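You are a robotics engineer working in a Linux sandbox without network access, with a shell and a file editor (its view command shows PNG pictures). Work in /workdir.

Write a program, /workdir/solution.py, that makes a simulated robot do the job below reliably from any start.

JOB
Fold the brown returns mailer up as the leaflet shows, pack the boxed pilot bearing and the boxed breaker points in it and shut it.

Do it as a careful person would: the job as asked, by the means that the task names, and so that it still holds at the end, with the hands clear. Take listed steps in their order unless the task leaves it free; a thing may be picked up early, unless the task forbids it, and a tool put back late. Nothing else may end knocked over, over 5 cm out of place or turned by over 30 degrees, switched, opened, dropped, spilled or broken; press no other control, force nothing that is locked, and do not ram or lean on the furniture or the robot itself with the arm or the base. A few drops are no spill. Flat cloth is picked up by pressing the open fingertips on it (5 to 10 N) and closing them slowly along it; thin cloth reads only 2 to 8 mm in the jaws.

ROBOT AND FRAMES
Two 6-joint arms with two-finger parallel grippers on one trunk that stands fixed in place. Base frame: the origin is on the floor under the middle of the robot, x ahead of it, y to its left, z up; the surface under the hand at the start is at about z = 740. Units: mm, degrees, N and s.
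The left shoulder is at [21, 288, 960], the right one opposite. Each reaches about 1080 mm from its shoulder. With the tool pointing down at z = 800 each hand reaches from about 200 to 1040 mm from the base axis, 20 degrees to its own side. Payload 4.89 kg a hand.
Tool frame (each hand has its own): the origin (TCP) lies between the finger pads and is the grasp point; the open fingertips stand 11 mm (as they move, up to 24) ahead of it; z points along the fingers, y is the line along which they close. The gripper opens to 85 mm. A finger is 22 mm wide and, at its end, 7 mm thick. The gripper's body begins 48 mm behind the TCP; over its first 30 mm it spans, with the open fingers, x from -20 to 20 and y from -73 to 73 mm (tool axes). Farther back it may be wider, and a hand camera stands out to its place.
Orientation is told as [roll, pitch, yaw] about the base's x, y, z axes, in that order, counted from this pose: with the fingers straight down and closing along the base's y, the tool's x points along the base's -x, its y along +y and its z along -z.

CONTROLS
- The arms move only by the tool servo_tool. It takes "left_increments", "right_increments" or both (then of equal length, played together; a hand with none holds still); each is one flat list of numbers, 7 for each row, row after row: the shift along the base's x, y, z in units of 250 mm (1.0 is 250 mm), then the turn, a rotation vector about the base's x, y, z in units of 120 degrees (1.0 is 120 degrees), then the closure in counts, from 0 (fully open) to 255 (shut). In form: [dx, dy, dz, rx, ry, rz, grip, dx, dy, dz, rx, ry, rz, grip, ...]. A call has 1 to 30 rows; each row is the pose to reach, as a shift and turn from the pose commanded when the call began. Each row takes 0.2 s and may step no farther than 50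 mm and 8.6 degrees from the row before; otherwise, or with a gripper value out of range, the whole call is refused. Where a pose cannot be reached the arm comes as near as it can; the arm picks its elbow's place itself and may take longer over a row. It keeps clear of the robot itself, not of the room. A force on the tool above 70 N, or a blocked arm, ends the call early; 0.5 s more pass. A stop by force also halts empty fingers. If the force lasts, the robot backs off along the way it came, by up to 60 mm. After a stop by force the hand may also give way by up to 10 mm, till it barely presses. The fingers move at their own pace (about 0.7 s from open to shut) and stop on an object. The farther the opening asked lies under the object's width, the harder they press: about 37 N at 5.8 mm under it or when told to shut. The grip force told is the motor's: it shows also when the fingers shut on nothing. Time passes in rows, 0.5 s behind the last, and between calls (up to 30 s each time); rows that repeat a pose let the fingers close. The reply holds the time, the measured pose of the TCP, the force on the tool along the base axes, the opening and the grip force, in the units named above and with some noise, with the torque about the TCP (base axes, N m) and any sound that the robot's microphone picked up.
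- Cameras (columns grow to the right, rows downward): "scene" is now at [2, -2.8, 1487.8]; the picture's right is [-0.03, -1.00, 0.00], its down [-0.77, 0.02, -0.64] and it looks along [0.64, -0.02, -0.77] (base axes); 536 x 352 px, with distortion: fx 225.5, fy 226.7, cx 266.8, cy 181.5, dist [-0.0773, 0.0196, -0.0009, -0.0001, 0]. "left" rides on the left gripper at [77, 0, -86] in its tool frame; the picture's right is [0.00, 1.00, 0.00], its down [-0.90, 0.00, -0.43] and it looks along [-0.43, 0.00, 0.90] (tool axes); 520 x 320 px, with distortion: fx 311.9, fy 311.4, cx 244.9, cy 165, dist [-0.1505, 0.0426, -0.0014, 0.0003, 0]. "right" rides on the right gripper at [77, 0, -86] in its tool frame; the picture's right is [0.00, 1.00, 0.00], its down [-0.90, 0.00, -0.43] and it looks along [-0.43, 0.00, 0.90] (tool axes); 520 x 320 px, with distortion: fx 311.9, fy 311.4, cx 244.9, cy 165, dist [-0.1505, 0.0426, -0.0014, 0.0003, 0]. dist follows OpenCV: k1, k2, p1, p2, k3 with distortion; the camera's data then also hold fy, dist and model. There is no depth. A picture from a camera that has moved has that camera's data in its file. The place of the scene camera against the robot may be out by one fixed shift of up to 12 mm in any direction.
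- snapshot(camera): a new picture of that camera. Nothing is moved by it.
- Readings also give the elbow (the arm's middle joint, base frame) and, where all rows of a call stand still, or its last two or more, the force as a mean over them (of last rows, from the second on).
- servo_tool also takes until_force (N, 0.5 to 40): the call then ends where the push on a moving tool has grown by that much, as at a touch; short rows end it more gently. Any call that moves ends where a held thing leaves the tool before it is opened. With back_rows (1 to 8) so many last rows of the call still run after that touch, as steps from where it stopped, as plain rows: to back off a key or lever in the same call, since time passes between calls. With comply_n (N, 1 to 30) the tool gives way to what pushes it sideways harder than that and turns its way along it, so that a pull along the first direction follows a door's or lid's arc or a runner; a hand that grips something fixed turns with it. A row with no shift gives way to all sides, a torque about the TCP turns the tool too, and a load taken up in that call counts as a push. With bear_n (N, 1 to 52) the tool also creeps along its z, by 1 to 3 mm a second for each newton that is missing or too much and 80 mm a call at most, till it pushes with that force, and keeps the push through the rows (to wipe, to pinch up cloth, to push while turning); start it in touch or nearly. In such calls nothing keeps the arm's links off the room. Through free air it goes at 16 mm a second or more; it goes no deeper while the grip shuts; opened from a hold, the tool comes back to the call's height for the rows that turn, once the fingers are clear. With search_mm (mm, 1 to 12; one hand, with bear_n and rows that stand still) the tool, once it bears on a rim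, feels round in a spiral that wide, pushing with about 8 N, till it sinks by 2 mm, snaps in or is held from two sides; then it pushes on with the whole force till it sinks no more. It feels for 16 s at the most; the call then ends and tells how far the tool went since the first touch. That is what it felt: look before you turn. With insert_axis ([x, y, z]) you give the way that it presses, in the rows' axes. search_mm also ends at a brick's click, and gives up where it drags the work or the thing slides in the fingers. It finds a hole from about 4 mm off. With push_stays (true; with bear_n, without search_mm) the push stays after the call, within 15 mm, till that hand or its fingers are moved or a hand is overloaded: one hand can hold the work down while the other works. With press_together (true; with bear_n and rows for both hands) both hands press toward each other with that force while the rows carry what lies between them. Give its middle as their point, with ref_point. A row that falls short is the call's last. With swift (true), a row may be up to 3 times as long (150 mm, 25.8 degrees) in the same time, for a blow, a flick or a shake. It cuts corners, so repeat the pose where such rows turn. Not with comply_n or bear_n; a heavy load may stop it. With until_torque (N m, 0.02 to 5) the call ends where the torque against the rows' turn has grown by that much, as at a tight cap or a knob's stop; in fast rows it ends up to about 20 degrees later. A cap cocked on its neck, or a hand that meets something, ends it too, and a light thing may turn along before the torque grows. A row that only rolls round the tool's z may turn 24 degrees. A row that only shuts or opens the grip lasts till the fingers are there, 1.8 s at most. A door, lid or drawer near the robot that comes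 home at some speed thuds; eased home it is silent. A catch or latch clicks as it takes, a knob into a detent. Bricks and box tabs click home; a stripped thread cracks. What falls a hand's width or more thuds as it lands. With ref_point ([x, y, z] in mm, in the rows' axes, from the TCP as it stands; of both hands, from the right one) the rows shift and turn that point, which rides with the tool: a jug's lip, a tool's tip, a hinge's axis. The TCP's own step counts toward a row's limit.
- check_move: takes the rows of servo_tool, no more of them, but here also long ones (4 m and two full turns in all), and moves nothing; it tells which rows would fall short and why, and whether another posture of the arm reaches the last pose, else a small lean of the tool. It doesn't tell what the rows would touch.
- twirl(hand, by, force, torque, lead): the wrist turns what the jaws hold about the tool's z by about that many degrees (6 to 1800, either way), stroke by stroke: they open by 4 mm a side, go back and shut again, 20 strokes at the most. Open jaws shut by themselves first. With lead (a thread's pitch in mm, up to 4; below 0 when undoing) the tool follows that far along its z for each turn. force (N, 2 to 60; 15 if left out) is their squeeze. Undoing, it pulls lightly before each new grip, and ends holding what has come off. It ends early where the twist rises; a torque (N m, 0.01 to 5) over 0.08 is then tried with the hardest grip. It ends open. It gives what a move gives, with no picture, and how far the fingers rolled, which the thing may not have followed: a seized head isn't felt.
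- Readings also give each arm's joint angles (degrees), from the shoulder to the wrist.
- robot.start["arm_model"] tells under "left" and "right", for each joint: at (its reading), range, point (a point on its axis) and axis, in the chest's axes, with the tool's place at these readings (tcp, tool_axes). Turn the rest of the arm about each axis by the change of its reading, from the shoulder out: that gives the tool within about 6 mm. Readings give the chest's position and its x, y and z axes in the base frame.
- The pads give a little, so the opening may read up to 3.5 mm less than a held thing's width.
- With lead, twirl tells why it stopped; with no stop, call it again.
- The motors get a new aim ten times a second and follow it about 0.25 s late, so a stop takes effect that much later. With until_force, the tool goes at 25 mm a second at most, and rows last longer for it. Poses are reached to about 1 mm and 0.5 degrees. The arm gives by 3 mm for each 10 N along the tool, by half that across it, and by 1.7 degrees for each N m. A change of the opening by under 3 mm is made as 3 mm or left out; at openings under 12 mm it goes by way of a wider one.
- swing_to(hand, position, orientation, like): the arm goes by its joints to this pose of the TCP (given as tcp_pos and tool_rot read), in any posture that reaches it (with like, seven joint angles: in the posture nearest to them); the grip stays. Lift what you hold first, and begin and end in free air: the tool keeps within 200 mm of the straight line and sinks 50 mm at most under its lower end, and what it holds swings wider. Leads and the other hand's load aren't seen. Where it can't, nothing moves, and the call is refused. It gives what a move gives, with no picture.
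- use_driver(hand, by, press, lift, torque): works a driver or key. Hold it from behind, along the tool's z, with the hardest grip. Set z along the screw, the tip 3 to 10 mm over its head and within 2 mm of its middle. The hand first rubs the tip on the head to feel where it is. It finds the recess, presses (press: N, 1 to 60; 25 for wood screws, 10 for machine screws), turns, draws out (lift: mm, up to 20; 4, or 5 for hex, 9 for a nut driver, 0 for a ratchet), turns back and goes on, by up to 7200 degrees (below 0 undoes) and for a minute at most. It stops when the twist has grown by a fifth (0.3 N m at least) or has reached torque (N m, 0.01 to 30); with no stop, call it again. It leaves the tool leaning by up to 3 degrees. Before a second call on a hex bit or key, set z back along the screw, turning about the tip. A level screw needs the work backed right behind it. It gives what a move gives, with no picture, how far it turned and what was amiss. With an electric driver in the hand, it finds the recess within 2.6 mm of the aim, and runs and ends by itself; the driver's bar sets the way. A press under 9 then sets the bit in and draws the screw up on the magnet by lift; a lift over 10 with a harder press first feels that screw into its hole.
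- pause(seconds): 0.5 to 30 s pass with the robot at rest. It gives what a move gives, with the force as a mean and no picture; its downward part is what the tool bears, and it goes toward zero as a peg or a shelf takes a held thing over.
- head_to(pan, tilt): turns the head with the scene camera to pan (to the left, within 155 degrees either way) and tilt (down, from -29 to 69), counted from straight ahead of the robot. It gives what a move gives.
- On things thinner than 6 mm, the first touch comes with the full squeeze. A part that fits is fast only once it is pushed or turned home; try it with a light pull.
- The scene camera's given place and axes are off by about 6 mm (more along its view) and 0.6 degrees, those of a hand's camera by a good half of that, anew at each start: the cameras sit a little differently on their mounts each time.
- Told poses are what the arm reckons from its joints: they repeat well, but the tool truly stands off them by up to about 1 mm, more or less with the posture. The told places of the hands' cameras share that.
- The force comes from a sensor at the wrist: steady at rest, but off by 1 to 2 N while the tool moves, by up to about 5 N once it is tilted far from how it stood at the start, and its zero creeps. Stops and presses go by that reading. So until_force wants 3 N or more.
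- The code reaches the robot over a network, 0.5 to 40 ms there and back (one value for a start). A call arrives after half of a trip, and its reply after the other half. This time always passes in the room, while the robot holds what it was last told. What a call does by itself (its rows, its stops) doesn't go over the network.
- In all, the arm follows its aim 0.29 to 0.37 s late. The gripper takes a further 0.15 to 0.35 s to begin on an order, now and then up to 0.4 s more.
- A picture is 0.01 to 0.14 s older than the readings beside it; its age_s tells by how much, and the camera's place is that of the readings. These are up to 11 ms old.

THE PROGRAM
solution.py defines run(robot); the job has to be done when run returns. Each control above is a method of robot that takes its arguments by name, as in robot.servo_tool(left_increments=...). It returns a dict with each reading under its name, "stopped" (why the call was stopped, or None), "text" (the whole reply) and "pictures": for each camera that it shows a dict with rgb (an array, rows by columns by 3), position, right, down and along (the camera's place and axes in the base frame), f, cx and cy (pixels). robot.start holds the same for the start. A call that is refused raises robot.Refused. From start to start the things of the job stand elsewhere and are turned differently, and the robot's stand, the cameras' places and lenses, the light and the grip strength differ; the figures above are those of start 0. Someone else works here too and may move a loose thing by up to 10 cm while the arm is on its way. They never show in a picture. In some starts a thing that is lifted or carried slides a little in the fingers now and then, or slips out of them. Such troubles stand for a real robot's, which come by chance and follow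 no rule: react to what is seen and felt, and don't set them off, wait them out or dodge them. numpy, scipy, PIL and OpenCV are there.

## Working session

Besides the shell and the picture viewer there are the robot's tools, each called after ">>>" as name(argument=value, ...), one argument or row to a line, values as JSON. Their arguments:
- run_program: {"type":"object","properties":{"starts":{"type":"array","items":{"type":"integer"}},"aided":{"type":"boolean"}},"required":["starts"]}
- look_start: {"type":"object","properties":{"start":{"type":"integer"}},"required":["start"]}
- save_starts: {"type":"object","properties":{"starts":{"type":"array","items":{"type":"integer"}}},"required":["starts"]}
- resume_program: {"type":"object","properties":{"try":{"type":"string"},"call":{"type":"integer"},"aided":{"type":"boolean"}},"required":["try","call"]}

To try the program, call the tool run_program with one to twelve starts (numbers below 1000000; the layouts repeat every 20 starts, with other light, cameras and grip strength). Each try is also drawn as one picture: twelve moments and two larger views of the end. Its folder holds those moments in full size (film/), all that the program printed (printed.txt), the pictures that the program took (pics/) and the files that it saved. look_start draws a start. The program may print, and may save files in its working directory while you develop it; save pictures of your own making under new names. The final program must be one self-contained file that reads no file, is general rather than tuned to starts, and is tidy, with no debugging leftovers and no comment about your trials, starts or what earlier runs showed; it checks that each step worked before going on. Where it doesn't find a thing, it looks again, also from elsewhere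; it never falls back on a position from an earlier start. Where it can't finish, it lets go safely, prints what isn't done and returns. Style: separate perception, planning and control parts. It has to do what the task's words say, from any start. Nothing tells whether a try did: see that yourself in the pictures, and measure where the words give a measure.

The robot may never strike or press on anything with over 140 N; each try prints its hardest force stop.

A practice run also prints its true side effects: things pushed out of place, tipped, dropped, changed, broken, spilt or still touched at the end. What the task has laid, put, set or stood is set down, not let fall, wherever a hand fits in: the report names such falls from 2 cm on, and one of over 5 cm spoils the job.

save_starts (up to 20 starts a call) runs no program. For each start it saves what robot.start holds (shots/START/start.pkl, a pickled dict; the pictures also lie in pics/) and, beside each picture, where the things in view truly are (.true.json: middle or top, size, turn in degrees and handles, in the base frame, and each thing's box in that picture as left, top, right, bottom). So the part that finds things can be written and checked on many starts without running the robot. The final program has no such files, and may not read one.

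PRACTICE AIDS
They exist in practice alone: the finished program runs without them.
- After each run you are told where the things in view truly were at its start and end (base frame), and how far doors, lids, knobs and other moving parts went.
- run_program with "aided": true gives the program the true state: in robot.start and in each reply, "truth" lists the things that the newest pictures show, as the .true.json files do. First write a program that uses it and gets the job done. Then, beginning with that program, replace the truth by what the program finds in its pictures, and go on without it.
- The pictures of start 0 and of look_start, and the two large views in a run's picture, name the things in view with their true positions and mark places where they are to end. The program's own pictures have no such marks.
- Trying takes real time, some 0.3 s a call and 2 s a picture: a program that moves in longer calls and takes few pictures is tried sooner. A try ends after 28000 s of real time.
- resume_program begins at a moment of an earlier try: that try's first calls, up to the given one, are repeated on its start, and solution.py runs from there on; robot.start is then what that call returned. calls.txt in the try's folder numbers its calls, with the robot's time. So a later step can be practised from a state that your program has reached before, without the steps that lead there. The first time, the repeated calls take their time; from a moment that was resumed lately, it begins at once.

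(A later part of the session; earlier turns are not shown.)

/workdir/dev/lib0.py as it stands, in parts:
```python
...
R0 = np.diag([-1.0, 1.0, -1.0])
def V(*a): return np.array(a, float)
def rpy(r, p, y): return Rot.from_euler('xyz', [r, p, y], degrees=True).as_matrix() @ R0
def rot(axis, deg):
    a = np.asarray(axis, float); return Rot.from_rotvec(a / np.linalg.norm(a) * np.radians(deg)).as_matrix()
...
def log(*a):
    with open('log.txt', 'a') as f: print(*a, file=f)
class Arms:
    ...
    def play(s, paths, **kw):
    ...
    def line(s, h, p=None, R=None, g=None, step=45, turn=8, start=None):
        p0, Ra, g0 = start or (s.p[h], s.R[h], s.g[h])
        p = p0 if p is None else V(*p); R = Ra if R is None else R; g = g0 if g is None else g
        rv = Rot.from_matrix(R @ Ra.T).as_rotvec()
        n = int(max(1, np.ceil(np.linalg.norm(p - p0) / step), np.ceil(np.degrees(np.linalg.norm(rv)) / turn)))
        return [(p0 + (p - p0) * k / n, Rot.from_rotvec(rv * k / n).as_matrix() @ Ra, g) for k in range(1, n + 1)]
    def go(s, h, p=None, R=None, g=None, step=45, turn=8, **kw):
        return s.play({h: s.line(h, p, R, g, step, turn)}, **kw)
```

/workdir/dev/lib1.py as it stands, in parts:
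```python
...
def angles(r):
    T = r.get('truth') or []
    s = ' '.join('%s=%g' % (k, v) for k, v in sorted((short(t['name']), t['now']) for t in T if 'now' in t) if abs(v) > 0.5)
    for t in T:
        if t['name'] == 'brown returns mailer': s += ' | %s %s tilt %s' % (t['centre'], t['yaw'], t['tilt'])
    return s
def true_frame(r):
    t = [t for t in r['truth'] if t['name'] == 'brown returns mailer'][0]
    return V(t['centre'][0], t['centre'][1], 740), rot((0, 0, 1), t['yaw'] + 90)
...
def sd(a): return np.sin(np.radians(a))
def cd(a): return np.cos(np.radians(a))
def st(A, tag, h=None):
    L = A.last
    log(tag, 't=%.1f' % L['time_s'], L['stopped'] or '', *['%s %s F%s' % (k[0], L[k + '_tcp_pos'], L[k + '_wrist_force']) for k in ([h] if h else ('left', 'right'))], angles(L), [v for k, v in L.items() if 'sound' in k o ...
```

```bash
cd /workdir; cat runs/007_start0/log.txt | cut -c1-330
```

```text
above t=14.4  l [612.7, -43.9, 777.3] F[-0.4, -0.2, 0.3] r [385.6, -272.7, 940.0] F[-0.7, -0.5, 0.1]  | [596.0, -83.0, 741.0] -93.0 tilt 0 
 t=14.4 stop: None
    l [612.7, -43.9, 777.3] [-0.1, -30.0, -92.9] F [-0.4, -0.2, 0.3] w 48.4 J [19.7, 43.2, 0.0, 96.7, 149.3, 61.3, -70.8]
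    r [385.6, -272.7, 940.0] [-0.2, -0.1, -2.9] F [-0.7, -0.5, 0.1] w 0.0 J [2.5, -15.4, 0.0, 134.0, 118.7, 90.2, 5.3]
hold t=16.3 stopped in row 7 (left hand): the force on the tool changed by as much as was asked; the commanded pose now lies on the row's line, as far along as the tool got l [613.0, -43.7, 767.0] F[-0.1, -1.1, 1.0] r [385.6, -272.7, 940.0] F[-0.7, -0.6, -0.2]  | [596.0, -83.0, 741.0] -93.0 tilt 0 
press t=17.2  l [613.5, -43.8, 765.9] F[-2.9, -0.6, 14.3] r [385.4, -272.6, 940.2] F[-0.5, -0.6, -0.1]  | [596.0, -83.0, 741.0] -93.0 tilt 0 
above t=19.1  l [613.6, -43.8, 765.9] F[-3.0, -1.0, 14.6] r [458.9, -101.1, 781.7] F[-0.1, -0.5, -0.2]  | [596.0, -83.0, 741.0] -93.0 tilt 0 
lift t=20.2  l [613.6, -43.8, 765.9] F[-2.6, -0.4, 14.6] r [464.3, -101.4, 764.3] F[-0.3, 0.4, 0.4]  | [596.0, -83.0, 741.0] -93.0 tilt 0 
x-127 t=21.1  l [613.6, -43.8, 765.9] F[-2.8, -0.3, 14.4] r [467.3, -101.4, 764.3] F[-0.1, -0.2, -0.5]  | [596.0, -83.0, 741.0] -93.0 tilt 0 
x-126 t=22.0  l [613.6, -43.8, 765.9] F[-2.4, -0.3, 14.4] r [468.1, -101.4, 764.7] F[-0.6, -0.6, 0.0]  | [596.0, -83.0, 741.0] -93.0 tilt 0 
x-125 t=22.9  l [613.6, -43.8, 765.9] F[-2.7, -0.3, 14.1] r [468.7, -101.4, 764.7] F[-0.6, -0.3, -0.2]  | [596.0, -83.0, 741.0] -93.0 tilt 0 
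x-124 t=23.8  l [613.8, -43.8, 765.9] F[-2.0, -0.7, 13.9] r [469.2, -101.5, 764.8] F[-4.1, -0.5, 0.4]  | [596.0, -83.0, 741.0] -93.0 tilt 0 
a3 t=24.9  r [469.3, -101.7, 767.1] F[-2.8, -0.3, -1.2] F=2 | [596.0, -83.0, 741.0] -93.0 tilt 0 
a6 t=26.0  r [471.3, -101.9, 770.7] F[-1.3, -0.1, 0.1] F=1.2 | [596.0, -83.0, 741.0] -93.0 tilt 0 
a10 t=27.3  r [471.7, -101.9, 775.0] F[-0.4, 0.8, -0.1] F=1.2 | [596.0, -83.0, 741.0] -93.0 tilt 0 
a20 t=29.2  r [474.2, -102.0, 785.8] F[-0.8, 0.0, -0.3] F=1.2 | [596.0, -83.0, 741.0] -93.0 tilt 0 
a30 t=31.1  r [478.3, -101.8, 794.8] F[-0.5, 0.3, 0.2] F=1.2 | [596.0, -83.0, 741.0] -93.0 tilt 0 
snap t=31.1  l [613.9, -43.8, 765.9] F[-2.0, -0.6, 14.2] r [478.3, -101.8, 794.8] F[-0.5, 0.3, 0.2] F=1.2 | [596.0, -83.0, 741.0] -93.0 tilt 0 
a45 t=32.7  r [492.0, -122.7, 801.0] F[-1.0, 0.3, 0.2] F=1.2 | [596.0, -83.0, 741.0] -93.0 tilt 0 
rest t=34.2  r [491.9, -122.7, 800.9] F[-0.7, -0.1, 0.4] F=1.2 | [596.0, -83.0, 741.0] -93.0 tilt 0 
back t=35.5  r [458.2, -121.0, 772.4] F[0.8, -0.6, 0.0] F=1.2 | [596.0, -83.0, 741.0] -93.0 tilt 0 
rest t=38.0  r [458.0, -121.0, 772.1] F[0.6, -0.6, 0.2] F=1.2 | [596.0, -83.0, 741.0] -93.0 tilt 0 
a60 t=40.3  r [503.1, -123.4, 809.1] F[-0.9, -0.3, 0.0] F=1.2 | [596.0, -83.0, 741.0] -93.0 tilt 0 
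rest t=41.9  r [503.0, -123.4, 809.0] F[-0.9, -0.4, 0.0] F=1.2 | [596.0, -83.0, 741.0] -93.0 tilt 0 
back t=43.4  r [458.4, -121.1, 772.1] F[-0.1, 0.4, 0.2] F=1.2 | [596.0, -83.0, 741.0] -93.0 tilt 0 
rest t=45.9  r [458.3, -121.2, 772.0] F[0.0, 0.2, -0.1] F=1.2 | [596.0, -83.0, 741.0] -93.0 tilt 0 
a90 t=48.8  r [530.3, -124.7, 815.4] F[-0.8, -0.1, 0.2] F=1.2 | [596.0, -83.0, 741.0] -93.0 tilt 0 
rest t=50.4  r [530.3, -124.7, 815.4] F[-0.5, 0.0, 0.1] F=1.2 | [596.0, -83.0, 741.0] -93.0 tilt 0 
back t=52.3  r [458.6, -121.5, 772.5] F[0.9, 0.3, 0.4] F=1.2 | [596.0, -83.0, 741.0] -93.0 tilt 0 
rest t=54.8  r [458.5, -121.5, 772.5] F[1.1, 0.5, 1.0] F=1.2 | [596.0, -83.0, 741.0] -93.0 tilt 0 
a110 t=58.1  r [549.1, -126.0, 812.8] F[-0.2, 0.1, 0.8] F=1.2 | [596.0, -83.0, 741.0] -93.0 tilt 0 
rest t=59.6  r [549.1, -125.9, 812.8] F[-0.7, -0.4, 0.6] F=1.2 | [596.0, -83.0, 741.0] -93.0 tilt 0 
back t=61.7  r [458.2, -121.6, 772.6] F[0.2, -0.2, 0.8] F=1.2 | [596.0, -83.0, 741.0] -93.0 tilt 0 
rest t=64.3  r [457.8, -121.6, 772.1] F[0.1, -0.2, 0.2] F=1.2 | [596.0, -83.0, 741.0] -93.0 tilt 0 
a130 t=68.0  r [565.6, -126.7, 803.9] F[-0.5, -0.6, 0.0] F=1.2 | [596.0, -83.0, 741.0] -93.0 tilt 0 
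rest t=69.5  r [565.6, -126.7, 804.1] F[-0.8, -0.2, 0.2] F=1.2 | [596.0, -83.0, 741.0] -93.0 tilt 0 
back t=71.8  r [458.7, -121.4, 772.2] F[-1.0, 0.4, 0.8] F=1.2 | [596.0, -83.0, 741.0] -93.0 tilt 0 
rest t=74.3  r [458.6, -121.5, 772.1] F[-0.6, -0.1, 0.6] F=1.2 | [596.0, -83.0, 741.0] -93.0 tilt 0 
snap t=74.3  l [614.0, -43.9, 766.0] F[-1.6, -0.6, 13.9] r [458.6, -121.5, 772.1] F[-0.6, -0.1, 0.6] F=1.2 | [596.0, -83.0, 741.0] -93.0 tilt 0 
```

```bash
cd /workdir; cat > dev/e1.py <<'EOF'
def run(robot):
    A = Arms(robot)
    o, M = true_frame(robot.start)
    W = lambda *p: o + M @ V(*p)
    RL = M @ rot((1, 0, 0), -30) @ rpy(0, 0, -90)
    A.play({'left': A.line('left', W(15, 60, 100), RL, 110), 'right': A.line('right', W(-160, -100, 150), M @ R0, 255)})
    A.go('left', W(15, 30, 14) - RL[:, 2] * 20, RL, g=110); st(A, 'above')
    A.go('left', W(15, 30, -5) - RL[:, 2] * 20, RL, step=3, until_force=5); st(A, 'hold')
    A.go('left', A.p['left'] - V(0, 0, 11)); st(A, 'press')
    RR = M @ R0
    y = -25
    A.go('right', W(-135, y, 42), RR); st(A, 'above')
    z = 24
    A.go('right', W(-130, y, z + 0.0), RR, step=10); st(A, 'lift')
    for x in (-125, -124, -123, -122):
        A.go('right', W(x, y, z), RR); st(A, 'x%g' % x)
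    r = 122 - 11 - 51.5
    for a in (1.5, 3, 6, 10, 20, 30):
        A.go('right', W(-51.5 - r * cd(a) - 11, y, z + r * sd(a)), RR, step=2); st(A, 'a%g' % a, 'right')
    A.last = A.last | robot.snapshot(camera='right'); st(A, 'snap')
    for a in (45, 60, 90, 110, 130):
        A.go('right', W(-51.5 - 55 * cd(a) - 11, y-20, z + 1.5 + 50 * sd(a)), RR, step=8); st(A, 'a%d' % a, 'right')
        A.last = robot.pause(seconds=1); st(A, 'rest', 'right')
        p = A.p['right'].copy()
        A.go('right', W(-135, y-20, z + 8), RR, step=15); st(A, 'back', 'right')
        A.last = robot.pause(seconds=2); st(A, 'rest', 'right')
    A.last = A.last | robot.snapshot(camera='scene'); st(A, 'snap')
EOF
cat dev/lib0.py dev/lib1.py dev/e1.py > solution.py
```

```text
(no output)
```

>>> run_program(
  starts=[0],
  aided=true,
)

```text
start 0: the program ran to its end; ended at 64 s after 38 calls; force stops 0; side effects: return box is still touched; picture: runs/008_start0/film.png
truly, at the start (base frame, mm): brown returns mailer middle [596.0, -83.0, 741.0], turned -93.0 degrees; boxed pilot bearing middle [669.0, 228.0, 749.0], turned -128.0 degrees; brown returns mailer inside top [600.0, -83.0, 743.0], turned -93.0 degrees; boxed breaker points middle [590.0, -372.0, 749.0], turned -87.0 degrees; brown returns mailer left inner wall middle [606.0, 106.0, 741.0], turned to -0.0 degrees (shut 90.0, open 0.0); brown returns mailer left wall top middle [604.0, 72.0, 741.0], turned to -0.0 degrees (shut 90.0, open 0.0); brown returns mailer left front ear middle [520.0, 29.0, 741.0], turned to -0.0 degrees (shut 90.0, open 0.0); brown returns mailer left outer wall middle [602.0, 37.0, 741.0], turned to -0.0 degrees (shut 90.0, open 0.0); brown returns mailer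 right inner wall middle [586.0, -271.0, 741.0], turned to -0.0 degrees (shut 90.0, open 0.0); brown returns mailer right wall top middle [587.0, -237.0, 741.0], turned to -0.0 degrees (shut 90.0, open 0.0); brown returns mailer left back ear middle [683.0, 20.0, 741.0], turned to 0.0 degrees (shut 90.0, open 0.0); brown returns mailer right outer wall middle [589.0, -202.0, 741.0], turned to -0.0 degrees (shut 90.0, open 0.0); brown returns mailer front wall middle [513.0, -78.0, 741.0], turned to 0.0 degrees (shut 90.0, open 0.0); brown returns mailer right back ear middle [671.0, -194.0, 741.0], turned to 0.0 degrees (shut 90.0, open 0.0); brown returns mailer right front ear middle [508.0, -186.0, 741.0], turned to -0.0 degrees (shut 90.0, open 0.0); brown returns mailer left lid wing middle [765.0, 9.0, 741.0], turned to 0.0 degrees (shut 90.0, open 0.0)
truly, at the end (base frame, mm): brown returns mailer middle [597.0, -83.0, 741.0], turned -93.0 degrees; boxed pilot bearing middle [669.0, 228.0, 749.0], turned -128.0 degrees; brown returns mailer inside top [601.0, -83.0, 743.0], turned -93.0 degrees; brown returns mailer front wall middle [514.0, -79.0, 742.0], turned to 0.5 degrees (shut 90.0, open 0.0); brown returns mailer back wall middle [680.0, -87.0, 741.0], turned to 0.0 degrees (shut 90.0, open 0.0); brown returns mailer left outer wall middle [603.0, 37.0, 742.0], turned to 0.0 degrees (shut 90.0, open 0.0); brown returns mailer right front ear middle [510.0, -186.0, 742.0], turned to -0.0 degrees (shut 90.0, open 0.0); brown returns mailer left back ear middle [684.0, 21.0, 742.0], turned to 0.0 degrees (shut 90.0, open 0.0); brown returns mailer left wall top middle [604.0, 72.0, 742.0], turned to -0.0 degrees (shut 90.0, open 0.0); brown returns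 mailer left front ear middle [521.0, 29.0, 742.0], turned to 0.0 degrees (shut 90.0, open 0.0); brown returns mailer left inner wall middle [606.0, 106.0, 742.0], turned to -0.0 degrees (shut 90.0, open 0.0); brown returns mailer lid middle [761.0, -90.0, 742.0], turned to -0.0 degrees (shut 90.0, open 0.0); brown returns mailer right outer wall middle [591.0, -203.0, 741.0], turned to 0.0 degrees (shut 90.0, open 0.0); brown returns mailer left lid wing middle [766.0, 9.0, 741.0], turned to 0.0 degrees (shut 90.0, open 0.0); brown returns mailer right back ear middle [673.0, -194.0, 742.0], turned to 0.0 degrees (shut 90.0, open 0.0); brown returns mailer right wall top middle [590.0, -237.0, 742.0], turned to -0.0 degrees (shut 90.0, open 0.0)
truly, parts that move: brown returns mailer left inner wall turns from 90 (shut) to 0 (open) degrees: -0 at the start, -0 to -0 on the way, -0 at the end; brown returns mailer left wall top turns from 90 (shut) to 0 (open) degrees: -0 at the start, -0 to -0 on the way, -0 at the end; brown returns mailer left front ear turns from 90 (shut) to 0 (open) degrees: -0 at the start, -0 to -0 on the way, 0 at the end; brown returns mailer left outer wall turns from 90 (shut) to 0 (open) degrees: -0 at the start, -0 to -0 on the way, 0 at the end; brown returns mailer right inner wall turns from 90 (shut) to 0 (open) degrees: -0 at the start, -0 to -0 on the way, -0 at the end; brown returns mailer right wall top turns from 90 (shut) to 0 (open) degrees: -0 at the start, -0 to -0 on the way, -0 at the end; brown returns mailer left back ear turns from 90 (shut) to 0 (open) degrees: 0 at the start, 0 to 0 on the way, 0 at the end; brown returns mailer right outer wall turns from 90 (shut) to 0 (open) degrees: -0 at the start, -0 to -0 on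 the way, 0 at the end
```

```bash
cd /workdir; cat runs/008_start0/log.txt | cut -c1-230
```

```text
above t=4.4  l [613.1, -43.9, 771.1] F[-0.7, -0.3, 0.3] r [431.3, -174.7, 890.1] F[0.0, -1.2, 0.3]  | [596.0, -83.0, 741.0] -93.0 tilt 0 
hold t=5.8 stopped in row 4 (left hand): the force on the tool changed by as much as was asked; the commanded pose now lies on the row's line, as far along as the tool got l [613.3, -44.1, 766.7] F[-0.7, 0.3, 1.5] r [431.3, -174.6
press t=6.8  l [613.7, -44.2, 765.8] F[-4.1, 1.0, 22.8] r [430.9, -174.5, 890.4] F[-0.2, -1.2, 0.3]  | [596.0, -83.0, 741.0] -93.0 tilt 0 
above t=8.1  l [613.8, -44.2, 765.8] F[-4.6, -0.3, 23.1] r [459.8, -100.8, 782.9] F[-0.1, -0.4, 0.3]  | [596.0, -83.0, 741.0] -93.0 tilt 0 
lift t=9.2  l [613.8, -44.2, 765.8] F[-4.2, 1.1, 23.1] r [464.4, -101.0, 764.2] F[-0.2, 0.3, 0.0]  | [596.0, -83.0, 741.0] -93.0 tilt 0 
x-125 t=10.1  l [613.8, -44.2, 765.8] F[-3.8, 0.7, 22.9] r [469.0, -101.6, 764.7] F[-1.5, 0.0, 0.5]  | [596.0, -83.0, 741.0] -93.0 tilt 0 
x-124 t=11.0  l [613.8, -44.2, 765.8] F[-3.6, 0.8, 22.7] r [469.1, -101.6, 764.7] F[-5.0, 0.5, 0.7]  | [596.0, -83.0, 741.0] -93.0 tilt 0 
x-123 t=11.9  l [614.1, -44.2, 765.8] F[-2.7, 0.8, 22.8] r [469.8, -102.2, 764.6] F[-6.7, -0.8, 1.3]  | [596.0, -83.0, 741.0] -93.0 tilt 0 
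x-122 t=12.8  l [614.2, -44.1, 765.8] F[-2.3, 0.5, 22.2] r [470.0, -101.9, 764.5] F[-8.0, -1.6, 1.7]  | [596.0, -83.0, 741.0] -93.0 tilt 0 
a1.5 t=13.7  r [470.2, -102.4, 764.9] F[-7.1, -0.1, -0.1]  | [597.0, -83.0, 741.0] -93.0 tilt 0 
a3 t=14.6  r [470.3, -102.2, 766.1] F[-7.3, -2.6, -0.4] F=1.4 | [597.0, -83.0, 741.0] -93.0 tilt 0 
a6 t=15.7  r [470.8, -102.2, 769.7] F[-6.4, 0.0, -0.8] F=4.6 | [597.0, -83.0, 741.0] -93.0 tilt 0 
a10 t=17.0  r [473.6, -102.0, 774.9] F[0.1, -0.5, 0.0]  | [597.0, -83.0, 741.0] -93.0 tilt 0 
a20 t=18.9  r [476.1, -102.0, 784.6] F[0.0, -0.1, -0.7]  | [597.0, -83.0, 741.0] -93.0 tilt 0 
a30 t=20.8  r [480.7, -101.8, 794.1] F[-0.4, -0.1, 0.0]  | [597.0, -83.0, 741.0] -93.0 tilt 0 
snap t=20.8  l [614.7, -44.1, 765.7] F[-1.9, 0.8, 22.8] r [480.7, -101.8, 794.1] F[-0.4, -0.1, 0.0]  | [597.0, -83.0, 741.0] -93.0 tilt 0 
a45 t=22.4  r [492.1, -122.5, 801.7] F[0.2, -0.4, 0.4]  | [597.0, -83.0, 741.0] -93.0 tilt 0 
rest t=23.9  r [492.0, -122.5, 801.6] F[-0.2, -0.9, 0.2]  | [597.0, -83.0, 741.0] -93.0 tilt 0 
back t=25.2  r [458.5, -120.6, 772.3] F[-0.3, -0.3, -0.1]  | [597.0, -83.0, 741.0] -93.0 tilt 0 
rest t=27.7  r [458.4, -120.6, 772.2] F[-0.3, -0.1, 0.2]  | [597.0, -83.0, 741.0] -93.0 tilt 0 
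a60 t=30.0  r [504.0, -123.2, 809.3] F[0.2, -0.1, -0.3]  | [597.0, -83.0, 741.0] -93.0 tilt 0 
rest t=31.6  r [503.9, -123.2, 809.2] F[-0.3, -0.4, 0.2]  | [597.0, -83.0, 741.0] -93.0 tilt 0 
back t=33.2  r [458.6, -120.8, 772.5] F[0.3, -0.3, 0.2]  | [597.0, -83.0, 741.0] -93.0 tilt 0 
rest t=35.8  r [458.7, -120.8, 772.2] F[0.3, -0.5, 0.4]  | [597.0, -83.0, 741.0] -93.0 tilt 0 
a90 t=38.6  r [531.3, -124.6, 815.7] F[-0.5, 0.3, -0.2]  | [597.0, -83.0, 741.0] -93.0 tilt 0 
rest t=40.2  r [530.9, -124.5, 816.0] F[-0.2, 0.1, 0.1]  | [597.0, -83.0, 741.0] -93.0 tilt 0 
back t=42.1  r [458.5, -121.2, 772.3] F[-0.3, -0.3, 0.4]  | [597.0, -83.0, 741.0] -93.0 tilt 0 
rest t=44.6  r [458.4, -121.2, 772.2] F[-0.3, -0.5, 0.1]  | [597.0, -83.0, 741.0] -93.0 tilt 0 
a110 t=47.9  r [549.9, -125.8, 812.6] F[-0.3, 0.0, 0.4]  | [597.0, -83.0, 741.0] -93.0 tilt 0 
rest t=49.5  r [549.9, -125.8, 812.6] F[-0.3, -0.4, 0.0]  | [597.0, -83.0, 741.0] -93.0 tilt 0 
back t=51.6  r [458.5, -121.0, 772.3] F[-0.6, 0.1, -0.3]  | [597.0, -83.0, 741.0] -93.0 tilt 0 
rest t=54.1  r [458.4, -121.1, 772.2] F[-0.5, 0.1, -0.2]  | [597.0, -83.0, 741.0] -93.0 tilt 0 
a130 t=57.8  r [566.4, -126.4, 804.3] F[-0.5, 0.2, -0.1]  | [597.0, -83.0, 741.0] -93.0 tilt 0 
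rest t=59.3  r [566.4, -126.5, 804.4] F[-0.9, 0.2, 0.0]  | [597.0, -83.0, 741.0] -93.0 tilt 0 
back t=61.6  r [458.8, -120.9, 772.6] F[0.6, 0.3, 0.3]  | [597.0, -83.0, 741.0] -93.0 tilt 0 
rest t=64.2  r [458.8, -121.0, 772.5] F[0.6, 0.0, 0.1]  | [597.0, -83.0, 741.0] -93.0 tilt 0 
snap t=64.2  l [614.6, -44.2, 765.7] F[-1.9, 0.6, 22.8] r [458.8, -121.0, 772.5] F[0.6, 0.0, 0.1]  | [597.0, -83.0, 741.0] -93.0 tilt 0 
```

```bash
cd /workdir; cat > dev/e1.py <<'EOF'
def run(robot):
    A = Arms(robot)
    o, M = true_frame(robot.start)
    W = lambda *p: o + M @ V(*p)
    RL = M @ rot((1, 0, 0), -30) @ rpy(0, 0, -90)
    A.play({'left': A.line('left', W(15, 60, 100), RL, 110), 'right': A.line('right', W(-160, -100, 150), M @ R0, 255)})
    A.go('left', W(15, 30, 14) - RL[:, 2] * 20, RL, g=110); st(A, 'above')
    A.go('left', W(15, 30, -5) - RL[:, 2] * 20, RL, step=3, until_force=5)
    A.go('left', A.p['left'] - V(0, 0, 15)); st(A, 'press')
    RR = M @ R0
    y = -25
    def mv(tag, p, step=2):
        l = A.line('right', p, RR, step=step)
        A.play({'right': l + [l[-1]] * 3}); st(A, tag, 'right'); log('      ', A.last['right_torque'], A.last['left_wrist_force'], A.last['right_tool_rot'])
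    A.go('right', W(-135, y, 42), RR)
    z = 23.3
    mv('free', W(-130, y, z + 2), 10)
    mv('down', W(-130, y, z), 10)
    for x in (-124, -121, -118):
        mv('x%g' % x, W(x, y, z))
    r = 118 - 11 - 51.5
    for h in (2, 4, 6, 8, 10, 13, 16, 20, 25, 30):
        a = np.degrees(np.arcsin(h / 63))
        mv('h%g' % h, W(-118 + 63 * (1 - cd(a)), y, z + h))
    for a in (45, 60, 90, 110, 130):
        if not angles(A.last).startswith('F'): break
        mv('a%d' % a, W(-51.5 - 55 * cd(a) - 11, y-20, z + 1.5 + 50 * sd(a)), step=8)
        mv('back', W(-135, y-20, z + 8), step=15)
        A.last = robot.pause(seconds=2); st(A, 'rest', 'right')
EOF
cat dev/lib0.py dev/lib1.py dev/e1.py > solution.py
```

```text
(no output)
```

>>> run_program(
  starts=[0],
  aided=true,
)

```text
start 0: the program ran to its end; ended at 36 s after 20 calls; force stops 0; side effects: return box is still touched; picture: runs/009_start0/film.png
truly, at the start (base frame, mm): brown returns mailer middle [596.0, -83.0, 741.0], turned -93.0 degrees; boxed pilot bearing middle [669.0, 228.0, 749.0], turned -128.0 degrees; brown returns mailer inside top [600.0, -83.0, 743.0], turned -93.0 degrees; boxed breaker points middle [590.0, -372.0, 749.0], turned -87.0 degrees; brown returns mailer left inner wall middle [606.0, 106.0, 741.0], turned to -0.0 degrees (shut 90.0, open 0.0); brown returns mailer left wall top middle [604.0, 72.0, 741.0], turned to -0.0 degrees (shut 90.0, open 0.0); brown returns mailer left front ear middle [520.0, 29.0, 741.0], turned to -0.0 degrees (shut 90.0, open 0.0); brown returns mailer left outer wall middle [602.0, 37.0, 741.0], turned to -0.0 degrees (shut 90.0, open 0.0); brown returns mailer right inner wall middle [586.0, -271.0, 741.0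], turned to -0.0 degrees (shut 90.0, open 0.0); brown returns mailer right wall top middle [587.0, -237.0, 741.0], turned to -0.0 degrees (shut 90.0, open 0.0); brown returns mailer left back ear middle [683.0, 20.0, 741.0], turned to 0.0 degrees (shut 90.0, open 0.0); brown returns mailer right outer wall middle [589.0, -202.0, 741.0], turned to -0.0 degrees (shut 90.0, open 0.0); brown returns mailer front wall middle [513.0, -78.0, 741.0], turned to 0.0 degrees (shut 90.0, open 0.0); brown returns mailer right back ear middle [671.0, -194.0, 741.0], turned to 0.0 degrees (shut 90.0, open 0.0); brown returns mailer right front ear middle [508.0, -186.0, 741.0], turned to -0.0 degrees (shut 90.0, open 0.0); brown returns mailer left lid wing middle [765.0, 9.0, 741.0], turned to 0.0 degrees (shut 90.0, open 0.0)
truly, at the end (base frame, mm): brown returns mailer middle [600.0, -83.0, 741.0], turned -92.0 degrees; boxed pilot bearing middle [669.0, 228.0, 749.0], turned -128.0 degrees; brown returns mailer inside top [604.0, -83.0, 743.0], turned -92.0 degrees; boxed breaker points middle [590.0, -372.0, 749.0], turned -87.0 degrees; brown returns mailer front wall middle [517.0, -80.0, 741.0], turned to 0.0 degrees (shut 90.0, open 0.0); brown returns mailer back wall middle [683.0, -86.0, 742.0], turned to 0.0 degrees (shut 90.0, open 0.0); brown returns mailer left outer wall middle [604.0, 37.0, 742.0], turned to 0.7 degrees (shut 90.0, open 0.0); brown returns mailer left back ear middle [685.0, 22.0, 742.0], turned to 0.0 degrees (shut 90.0, open 0.0); brown returns mailer right front ear middle [515.0, -187.0, 742.0], turned to 0.0 degrees (shut 90.0, open 0.0); brown returns mailer left wall top middle [606.0, 72.0, 742.0], turned to -0.0 degrees (shut 90.0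, open 0.0); brown returns mailer left front ear middle [522.0, 28.0, 742.0], turned to 0.0 degrees (shut 90.0, open 0.0); brown returns mailer left inner wall middle [607.0, 106.0, 743.0], turned to -0.0 degrees (shut 90.0, open 0.0); brown returns mailer lid middle [764.0, -89.0, 742.0], turned to -0.0 degrees (shut 90.0, open 0.0); brown returns mailer right outer wall middle [596.0, -203.0, 742.0], turned to 0.4 degrees (shut 90.0, open 0.0); brown returns mailer right back ear middle [678.0, -193.0, 742.0], turned to 0.0 degrees (shut 90.0, open 0.0); brown returns mailer left lid wing middle [768.0, 11.0, 742.0], turned to 0.0 degrees (shut 90.0, open 0.0)
truly, parts that move: brown returns mailer left inner wall turns from 90 (shut) to 0 (open) degrees: -0 at the start, -0 to -0 on the way, -0 at the end; brown returns mailer left wall top turns from 90 (shut) to 0 (open) degrees: -0 at the start, -0 to -0 on the way, -0 at the end; brown returns mailer left front ear turns from 90 (shut) to 0 (open) degrees: -0 at the start, -0 to -0 on the way, 0 at the end; brown returns mailer left outer wall turns from 90 (shut) to 0 (open) degrees: -0 at the start, -0 to 0.8 on the way, 0.7 at the end; brown returns mailer right inner wall turns from 90 (shut) to 0 (open) degrees: -0 at the start, -0 to -0 on the way, -0 at the end; brown returns mailer right wall top turns from 90 (shut) to 0 (open) degrees: -0 at the start, -0 to -0 on the way, -0 at the end; brown returns mailer left back ear turns from 90 (shut) to 0 (open) degrees: 0 at the start, 0 to 0 on the way, 0 at the end; brown returns mailer right outer wall turns from 90 (shut) to 0 (open) degrees: -0 at the start, -0 to 0.4 on the way, 0.4 at the end
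```

```bash
cd /workdir; cat runs/009_start0/log.txt | cut -c1-230 | paste - - 
```

```text
above t=4.4  l [613.1, -43.9, 771.1] F[-0.7, -0.3, 0.3] r [431.3, -174.7, 890.1] F[0.0, -1.2, 0.3]  | [596.0, -83.0, 741.0] -93.0 tilt 0 	press t=7.6  l [613.8, -44.2, 765.6] F[-5.1, 1.7, 31.3] r [430.4, -174.5, 890.6] F[-0.1, -0.8, 0.1]  | [596.0, -83.0, 741.0] -93.0 tilt 0 
free t=11.5  r [465.1, -101.4, 765.7] F[-0.3, 0.0, 0.2]  | [596.0, -83.0, 741.0] -93.0 tilt 0 	       [0.01, -0.03, 0.01] [-4.9, 1.4, 31.3] [0.0, 0.1, -3.0]
down t=13.0  r [465.2, -101.4, 763.7] F[0.6, -0.5, 1.2]  | [596.0, -83.0, 741.0] -93.0 tilt 0 	       [0.03, -0.01, 0.01] [-4.9, 1.6, 31.1] [0.0, 0.1, -3.0]
x-124 t=14.9  r [469.2, -101.4, 763.7] F[-4.9, -0.1, 3.0]  | [596.0, -83.0, 741.0] -93.0 tilt 0 	       [0.01, 0.03, 0.01] [-4.8, 1.4, 31.1] [0.0, 0.4, -3.0]
x-121 t=16.6  r [470.1, -102.1, 763.7] F[-11.9, -1.0, 4.7]  | [596.0, -83.0, 741.0] -93.0 tilt 0 	       [-0.01, 0.17, 0.0] [-3.0, 1.1, 30.7] [-0.1, 0.7, -3.0]
x-118 t=18.3  r [471.9, -102.5, 764.0] F[-14.9, -1.1, 5.4] Lout=0.8 | [598.0, -83.0, 741.0] -92.0 tilt 0 	       [-0.03, 0.14, 0.0] [-0.7, 0.6, 30.3] [-0.1, 0.9, -3.0]
h2 t=20.0  r [473.0, -103.2, 764.0] F[-12.4, -0.6, 0.0] Lout=0.7 | [599.0, -83.0, 741.0] -92.0 tilt 0 	       [-0.06, 0.13, 0.02] [-0.6, 0.3, 30.4] [-0.1, 0.9, -2.9]
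h4 t=21.7  r [473.3, -102.9, 765.7] F[-11.3, -1.8, -0.7] F=1.6 Lout=0.7 | [599.0, -83.0, 741.0] -92.0 tilt 0 	       [-0.07, 0.17, 0.0] [-0.6, 0.5, 30.4] [-0.2, 0.9, -3.0]
h6 t=23.4  r [473.6, -102.9, 767.6] F[-11.3, -2.2, -1.4] F=3.5 Lout=0.7 | [599.0, -83.0, 741.0] -92.0 tilt 0 	       [-0.02, 0.18, -0.01] [-0.6, 0.4, 30.4] [-0.2, 1.0, -3.0]
h8 t=25.1  r [473.6, -102.7, 769.1] F[-11.1, -2.6, -0.9] F=4.9 Lout=0.7 | [599.0, -83.0, 741.0] -92.0 tilt 0 	       [0.02, 0.21, -0.01] [-0.4, 0.5, 30.4] [-0.2, 1.0, -3.0]
h10 t=26.8  r [474.1, -102.8, 771.2] F[-11.5, -2.1, -1.2] F=6.7 Lout=0.7 | [600.0, -83.0, 741.0] -92.0 tilt 0 	       [-0.08, 0.19, -0.02] [-0.4, 0.5, 30.0] [-0.2, 0.9, -3.0]
h13 t=28.5  r [474.9, -102.7, 774.7] F[-11.6, -3.0, -1.3] F=9.9 Lout=0.7 | [600.0, -83.0, 741.0] -92.0 tilt 0 	       [0.02, 0.24, -0.04] [0.2, 0.3, 30.0] [-0.2, 1.0, -3.0]
h16 t=30.2  r [475.4, -102.4, 778.2] F[-10.8, -2.0, -0.9] F=12.6 Lout=0.7 | [600.0, -83.0, 741.0] -92.0 tilt 0 	       [0.03, 0.19, -0.03] [0.4, 0.5, 30.1] [-0.2, 0.9, -3.0]
h20 t=32.1  r [480.2, -102.6, 783.8] F[-0.5, -0.1, 0.1] Lout=0.7 | [600.0, -83.0, 741.0] -92.0 tilt 0 	       [0.01, -0.07, -0.01] [0.0, 0.0, 30.4] [0.0, 0.1, -3.0]
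h25 t=34.0  r [482.3, -102.4, 788.3] F[-0.2, -0.8, 0.0] Lout=0.7 | [600.0, -83.0, 741.0] -92.0 tilt 0 	       [0.11, -0.03, 0.01] [-0.1, -0.3, 30.4] [0.0, 0.1, -3.0]
h30 t=36.0  r [484.6, -102.4, 793.8] F[-0.2, 0.4, 0.1] Lout=0.7 | [600.0, -83.0, 741.0] -92.0 tilt 0 	       [-0.05, -0.03, -0.01] [-0.2, -0.2, 30.3] [0.0, 0.1, -3.0]
```

```bash
cd /workdir; cat > dev/e1.py <<'EOF'
def run(robot):
    A = Arms(robot)
    o, M = true_frame(robot.start)
    W = lambda *p: o + M @ V(*p)
    RL = M @ rot((1, 0, 0), -30) @ rpy(0, 0, -90)
    A.play({'left': A.line('left', W(15, 60, 100), RL, 110), 'right': A.line('right', W(-160, -100, 150), M @ R0, 255)})
    A.go('left', W(15, 30, 14) - RL[:, 2] * 20, RL, g=110); st(A, 'above')
    A.go('left', W(15, 30, -5) - RL[:, 2] * 20, RL, step=3, until_force=5)
    A.go('left', A.p['left'] - V(0, 0, 12)); st(A, 'press')
    RR = M @ R0
    y = -25
    def mv(tag, p, step=2, R=None, g=None):
        l = A.line('right', p, RR if R is None else R, g, step=step)
        A.play({'right': l + [l[-1]] * 3}); st(A, tag, 'right'); log('      ', A.last['right_torque'], A.last['left_wrist_force'], A.last['right_tool_rot'])
    mv('free', W(-90, y, 42), 40)
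    mv('down', W(-90, y, 25), 10)
    mv('slide', W(-90, y + 6, 25), 2)
    mv('slide', W(-90, y + 12, 25), 2)
    mv('slide', W(-90, y + 0, 25), 2)
    mv('up', W(-90, y, 50), 10)
    mv('table', W(-140, y, 50), 30)
    mv('down', W(-140, y, 22), 10)
    mv('slide', W(-140, y+8, 22), 2)
    mv('slide', W(-140, y+16, 22), 2)
    mv('up', W(-200, y, 100), 20)
    l = A.line('left', A.p['left'] + M @ V(-115, 0, 0), step=10)
    A.play({'left': l}); st(A, 'drag')
    o, M = true_frame(A.last)
    A.last = A.last | robot.snapshot(camera='right')
    RR = M @ rpy(0, -30, 0)
    tip = lambda *p: W(*p) - RR[:, 2] * 24
    y = -40
    mv('pre', tip(-150, y, 30), 30)
    mv('pre', tip(-140, y, -25), 20)
    def at(a, r=50):   # leading tip edge on the wall's outer face
        return W(-51.5 - r * cd(a) - 1.5 * sd(a), y, 1.5 + r * sd(a) - 1.5 * cd(a)) - RR[:, 2] * 24 + RR[:, 0] * 11
    mv('under', at(-8), 10)
    last = -8
    for a in (10, 20, 30, 45, 60, 90, 110, 130):
        pts = []
        for b in np.linspace(-8 if a < 90 else 30, a, 12): pts.append((at(b), RR, 255))
        A.play({'right': pts + [pts[-1]] * 3}); st(A, 'a%d' % a, 'right')
        A.last = robot.pause(seconds=1); st(A, 'hold', 'right')
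        pts = [(at(b), RR, 255) for b in np.linspace(a, -8 if a < 60 else 15, 12)]
        A.play({'right': pts}); st(A, 'back', 'right')
        A.last = robot.pause(seconds=2); st(A, 'rest', 'right')
    A.last = robot.pause(seconds=20); st(A, 'rest', 'right')
EOF
cat dev/lib0.py dev/lib1.py dev/e1.py > solution.py
```

```text
(no output)
```

>>> run_program(
  starts=[0],
  aided=true,
)

```text
start 0: the program ran to its end; ended at 146 s after 53 calls; force stops 0; side effects: return box is still touched; picture: runs/010_start0/film.png
truly, at the start (base frame, mm): brown returns mailer middle [596.0, -83.0, 741.0], turned -93.0 degrees; boxed pilot bearing middle [669.0, 228.0, 749.0], turned -128.0 degrees; brown returns mailer inside top [600.0, -83.0, 743.0], turned -93.0 degrees; boxed breaker points middle [590.0, -372.0, 749.0], turned -87.0 degrees; brown returns mailer left inner wall middle [606.0, 106.0, 741.0], turned to -0.0 degrees (shut 90.0, open 0.0); brown returns mailer left wall top middle [604.0, 72.0, 741.0], turned to -0.0 degrees (shut 90.0, open 0.0); brown returns mailer left front ear middle [520.0, 29.0, 741.0], turned to -0.0 degrees (shut 90.0, open 0.0); brown returns mailer left outer wall middle [602.0, 37.0, 741.0], turned to -0.0 degrees (shut 90.0, open 0.0); brown returns mailer right inner wall middle [586.0, -271.0, 741.0], turned to -0.0 degrees (shut 90.0, open 0.0); brown returns mailer right wall top middle [587.0, -237.0, 741.0], turned to -0.0 degrees (shut 90.0, open 0.0); brown returns mailer left back ear middle [683.0, 20.0, 741.0], turned to 0.0 degrees (shut 90.0, open 0.0); brown returns mailer right outer wall middle [589.0, -202.0, 741.0], turned to -0.0 degrees (shut 90.0, open 0.0); brown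 returns mailer front wall middle [513.0, -78.0, 741.0], turned to 0.0 degrees (shut 90.0, open 0.0); brown returns mailer right back ear middle [671.0, -194.0, 741.0], turned to 0.0 degrees (shut 90.0, open 0.0); brown returns mailer right front ear middle [508.0, -186.0, 741.0], turned to -0.0 degrees (shut 90.0, open 0.0); brown returns mailer left lid wing middle [765.0, 9.0, 741.0], turned to 0.0 degrees (shut 90.0, open 0.0)
truly, at the end (base frame, mm): brown returns mailer middle [540.0, -63.0, 741.0], turned -67.0 degrees; boxed pilot bearing middle [669.0, 228.0, 749.0], turned -128.0 degrees; brown returns mailer inside top [544.0, -61.0, 743.0], turned -67.0 degrees; boxed breaker points middle [590.0, -372.0, 749.0], turned -87.0 degrees; brown returns mailer front wall middle [470.0, -93.0, 760.0], turned to 35.5 degrees (shut 90.0, open 0.0); brown returns mailer left front ear middle [428.0, 6.0, 759.0], turned to 0.0 degrees (shut 90.0, open 0.0); brown returns mailer left outer wall middle [493.0, 47.0, 742.0], turned to 0.5 degrees (shut 90.0, open 0.0); brown returns mailer back wall middle [617.0, -30.0, 742.0], turned to 0.0 degrees (shut 90.0, open 0.0); brown returns mailer left wall top middle [479.0, 79.0, 742.0], turned to -0.0 degrees (shut 90.0, open 0.0); brown returns mailer right front ear middle [514.0, -192.0, 759.0], turned to 0.0 degrees (shut 90.0, open 0.0); brown returns mailer left back ear middle [573.0, 68.0, 742.0], turned to 1.0 degrees (shut 90.0, open 0.0); brown returns mailer left inner wall middle [465.0, 111.0, 742.0], turned to -0.0 degrees (shut 90.0, open 0.0); brown returns mailer right outer wall middle [588.0, -173.0, 742.0], turned to 0.1 degrees (shut 90.0, open 0.0); brown returns mailer right back ear middle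 [658.0, -129.0, 742.0], turned to 0.0 degrees (shut 90.0, open 0.0); brown returns mailer lid middle [691.0, 3.0, 742.0], turned to -0.0 degrees (shut 90.0, open 0.0); brown returns mailer right wall top middle [602.0, -205.0, 742.0], turned to -0.2 degrees (shut 90.0, open 0.0)
truly, parts that move: brown returns mailer left inner wall turns from 90 (shut) to 0 (open) degrees: -0 at the start, -0 to -0 on the way, -0 at the end; brown returns mailer left wall top turns from 90 (shut) to 0 (open) degrees: -0 at the start, -0 to -0 on the way, -0 at the end; brown returns mailer left front ear turns from 90 (shut) to 0 (open) degrees: -0 at the start, -0 to -0 on the way, 0 at the end; brown returns mailer left outer wall turns from 90 (shut) to 0 (open) degrees: -0 at the start, -0 to 1.5 on the way, 0.5 at the end; brown returns mailer right inner wall turns from 90 (shut) to 0 (open) degrees: -0 at the start, -0.1 to -0 on the way, -0.1 at the end; brown returns mailer right wall top turns from 90 (shut) to 0 (open) degrees: -0 at the start, -0.2 to -0 on the way, -0.2 at the end; brown returns mailer left back ear turns from 90 (shut) to 0 (open) degrees: 0 at the start, 0 to 1.1 on the way, 1 at the end; brown returns mailer right outer wall turns from 90 (shut) to 0 (open) degrees: -0 at the start, -0 to 0.4 on the way, 0.1 at the end
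```

```bash
cd /workdir; cat runs/010_start0/log.txt | grep -v "^   " | cut -c1-200 | sed 's/tilt 0//' 
```

```text
above t=4.4  l [613.1, -43.9, 771.1] F[-0.7, -0.3, 0.3] r [431.3, -174.7, 890.1] F[0.0, -1.2, 0.3]  | [596.0, -83.0, 741.0] -93.0  
press t=6.8  l [613.8, -44.2, 765.7] F[-4.3, 0.9, 24.7] r [430.5, -174.4, 890.5] F[-0.2, -1.2, 0.3]  | [596.0, -83.0, 741.0] -93.0  
free t=8.9  r [504.6, -103.7, 782.2] F[-0.4, -0.2, 0.2]  | [596.0, -83.0, 741.0] -93.0  
down t=10.6  r [504.4, -103.6, 766.6] F[-2.2, -0.5, 4.0]  | [596.0, -83.0, 741.0] -93.0  
slide t=12.7  r [504.9, -97.2, 766.6] F[0.2, -2.6, 4.2]  | [596.0, -83.0, 741.0] -93.0  
slide t=14.6  r [505.3, -91.8, 766.4] F[-0.2, -3.5, 4.0]  | [596.0, -83.0, 741.0] -93.0  
slide t=17.3  r [504.6, -102.6, 766.5] F[0.1, 2.4, 4.4]  | [596.0, -83.0, 741.0] -93.0  
up t=19.2  r [505.1, -103.7, 790.6] F[-0.1, -0.1, -0.2]  | [596.0, -83.0, 741.0] -93.0  
table t=20.9  r [454.9, -100.7, 790.7] F[0.1, -0.3, 0.0]  | [596.0, -83.0, 741.0] -93.0  
down t=22.8  r [454.6, -100.7, 763.8] F[-0.8, -1.1, 4.1]  | [596.0, -83.0, 741.0] -93.0  
slide t=25.1  r [454.9, -94.0, 763.9] F[0.2, -3.8, 6.3]  | [596.0, -83.0, 741.0] -93.0  
slide t=27.2  r [455.4, -85.3, 763.7] F[-0.5, -3.9, 5.8]  | [596.0, -83.0, 741.0] -93.0  
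up t=29.5  r [394.7, -97.7, 840.1] F[-0.1, 0.1, 0.1]  | [596.0, -83.0, 741.0] -93.0  
drag t=32.6  l [504.3, -37.4, 765.5] F[8.9, -0.5, 21.6] r [395.0, -97.7, 840.0] F[-0.1, -0.1, -0.1] Lout=0.7 | [526.0, -83.0, 741.0] -89.0  
pre t=34.8  r [364.8, -125.7, 791.1] F[-0.2, 0.4, 1.4] Lout=0.7 | [525.0, -83.0, 741.0] -89.0  
pre t=36.6  r [374.9, -125.6, 736.3] F[-1.2, 0.2, 2.1] Lout=0.7 | [525.0, -83.0, 741.0] -89.0  
under t=38.8  r [398.8, -126.3, 747.2] F[-17.4, -3.6, -0.9] F=3.6 | [526.0, -83.0, 741.0] -89.0  
a10 t=42.5  r [401.5, -126.0, 763.4] F[-9.1, -3.0, -0.1] F=18.2 | [527.0, -83.0, 741.0] -88.0  
hold t=44.0  r [401.6, -126.0, 763.5] F[-9.0, -3.1, 0.0] F=18.3 | [527.0, -83.0, 741.0] -88.0  
back t=47.1  r [401.3, -125.2, 756.7] F[-12.6, -1.1, 22.5] F=14 | [527.0, -83.0, 741.0] -88.0  
rest t=49.6  r [401.3, -125.2, 756.7] F[-12.9, -1.2, 21.9] F=14 | [527.0, -83.0, 741.0] -88.0  
a20 t=53.3  r [405.7, -125.3, 771.9] F[-3.4, 0.6, -1.6] F=27.7 | [526.0, -83.0, 741.0] -88.0  
hold t=54.9  r [405.8, -125.3, 772.0] F[-3.1, 0.1, -1.0] F=27.9 | [526.0, -83.0, 741.0] -88.0  
back t=58.0  r [403.3, -125.7, 757.6] F[-7.4, -2.1, 23.9] F=17.3 | [526.0, -83.0, 741.0] -88.0  
rest t=60.5  r [403.2, -125.7, 757.6] F[-7.8, -2.2, 23.7] F=17.3 | [526.0, -83.0, 741.0] -88.0  
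a30 t=64.2  r [409.1, -125.0, 780.0] F[-3.0, 0.5, -1.9] F=35.3 | [526.0, -83.0, 741.0] -88.0  
hold t=65.8  r [409.1, -125.1, 780.0] F[-2.9, 0.2, -1.5] F=35.3 | [526.0, -83.0, 741.0] -88.0  
back t=68.8  r [403.4, -124.7, 758.1] F[-6.6, -2.2, 24.5] F=18 | [526.0, -83.0, 741.0] -88.0  
rest t=71.4  r [403.4, -124.7, 758.1] F[-6.3, -1.8, 24.7] F=18 | [526.0, -83.0, 741.0] -88.0  
a45 t=75.1  r [416.8, -125.0, 791.5] F[-3.4, -0.1, -0.1] F=47.5 | [526.0, -83.0, 741.0] -88.0  
hold t=76.6  r [416.7, -125.0, 791.5] F[-3.4, -0.1, -0.3] F=47.4 | [526.0, -83.0, 741.0] -88.0  
back t=79.7  r [403.5, -124.8, 758.1] F[-6.4, -1.7, 24.8] F=23.4 | [526.0, -83.0, 741.0] -88.0  
rest t=82.3  r [403.5, -124.8, 758.1] F[-5.9, -1.8, 24.4] F=23.4 | [526.0, -83.0, 741.0] -88.0  
a60 t=86.0  r [425.9, -124.9, 797.9] F[-5.8, 1.1, -3.8] F=57.7 | [526.0, -83.0, 741.0] -88.0  
hold t=87.5  r [426.0, -124.9, 798.0] F[-5.4, 1.3, -3.6] F=57.8 | [526.0, -83.0, 741.0] -88.0  
back t=90.6  r [405.3, -124.7, 768.7] F[-0.5, 0.3, 2.2] F=29.5 | [526.0, -83.0, 741.0] -88.0  
rest t=93.1  r [405.2, -124.8, 768.7] F[-0.5, 0.5, 2.0] F=29.5 | [526.0, -83.0, 741.0] -88.0  
a90 t=96.8  r [448.5, -125.9, 804.7] F[-11.6, -4.7, -4.1] F=66 Lbe=1.1 Lout=1.5 | [535.0, -74.0, 743.0] -78.0 tilt 1 
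hold t=98.4  r [448.6, -126.0, 804.6] F[-11.1, -4.5, -3.8] F=66 Lbe=1.1 Lout=1.5 | [535.0, -74.0, 743.0] -78.0 tilt 1 
back t=101.5  r [405.1, -124.8, 768.5] F[-0.6, 0.3, 1.7] F=35.2 Lbe=1.1 Lout=0.8 | [532.0, -74.0, 741.0] -79.0  
rest t=104.0  r [405.1, -124.8, 768.5] F[-0.4, -0.1, 1.5] F=35.1 Lbe=1.1 Lout=0.8 | [532.0, -74.0, 741.0] -79.0  
a110 t=107.7  r [466.4, -125.4, 803.0] F[-11.8, -4.2, -0.9] F=65 Lbe=1.1 Lout=0.6 | [543.0, -62.0, 741.0] -66.0  
hold t=109.2  r [466.6, -125.4, 802.9] F[-10.9, -4.4, -1.4] F=64.9 Lbe=1.1 Lout=0.6 | [543.0, -62.0, 741.0] -66.0  
back t=112.4  r [404.4, -125.0, 768.8] F[-0.7, -0.4, 1.5] F=35.5 Lbe=1.1 Lout=0.6 | [541.0, -62.0, 741.0] -67.0  
rest t=114.9  r [404.3, -125.0, 768.7] F[-0.9, -0.3, 1.9] F=35.5 Lbe=1.1 Lout=0.6 | [541.0, -62.0, 741.0] -67.0  
a130 t=118.6  r [484.4, -123.6, 796.3] F[-0.8, 0.4, 2.2] F=35.5 Lbe=1.1 Lout=0.6 | [541.0, -62.0, 741.0] -67.0  
hold t=120.1  r [484.4, -123.6, 796.3] F[-1.1, 0.2, 1.7] F=35.5 Lbe=1.1 Lout=0.6 | [541.0, -62.0, 741.0] -67.0  
back t=123.2  r [404.9, -124.5, 768.6] F[-0.9, 0.3, 2.0] F=35.5 Lbe=1.1 Lout=0.6 | [541.0, -63.0, 741.0] -67.0  
rest t=125.8  r [404.8, -124.5, 768.6] F[-1.0, 0.0, 2.4] F=35.5 Lbe=1.1 Lout=0.6 | [541.0, -63.0, 741.0] -67.0  
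rest t=146.3  r [404.8, -124.5, 768.6] F[-1.1, 0.2, 1.9] F=35.5 Lbe=1 | [540.0, -63.0, 741.0] -67.0  
```

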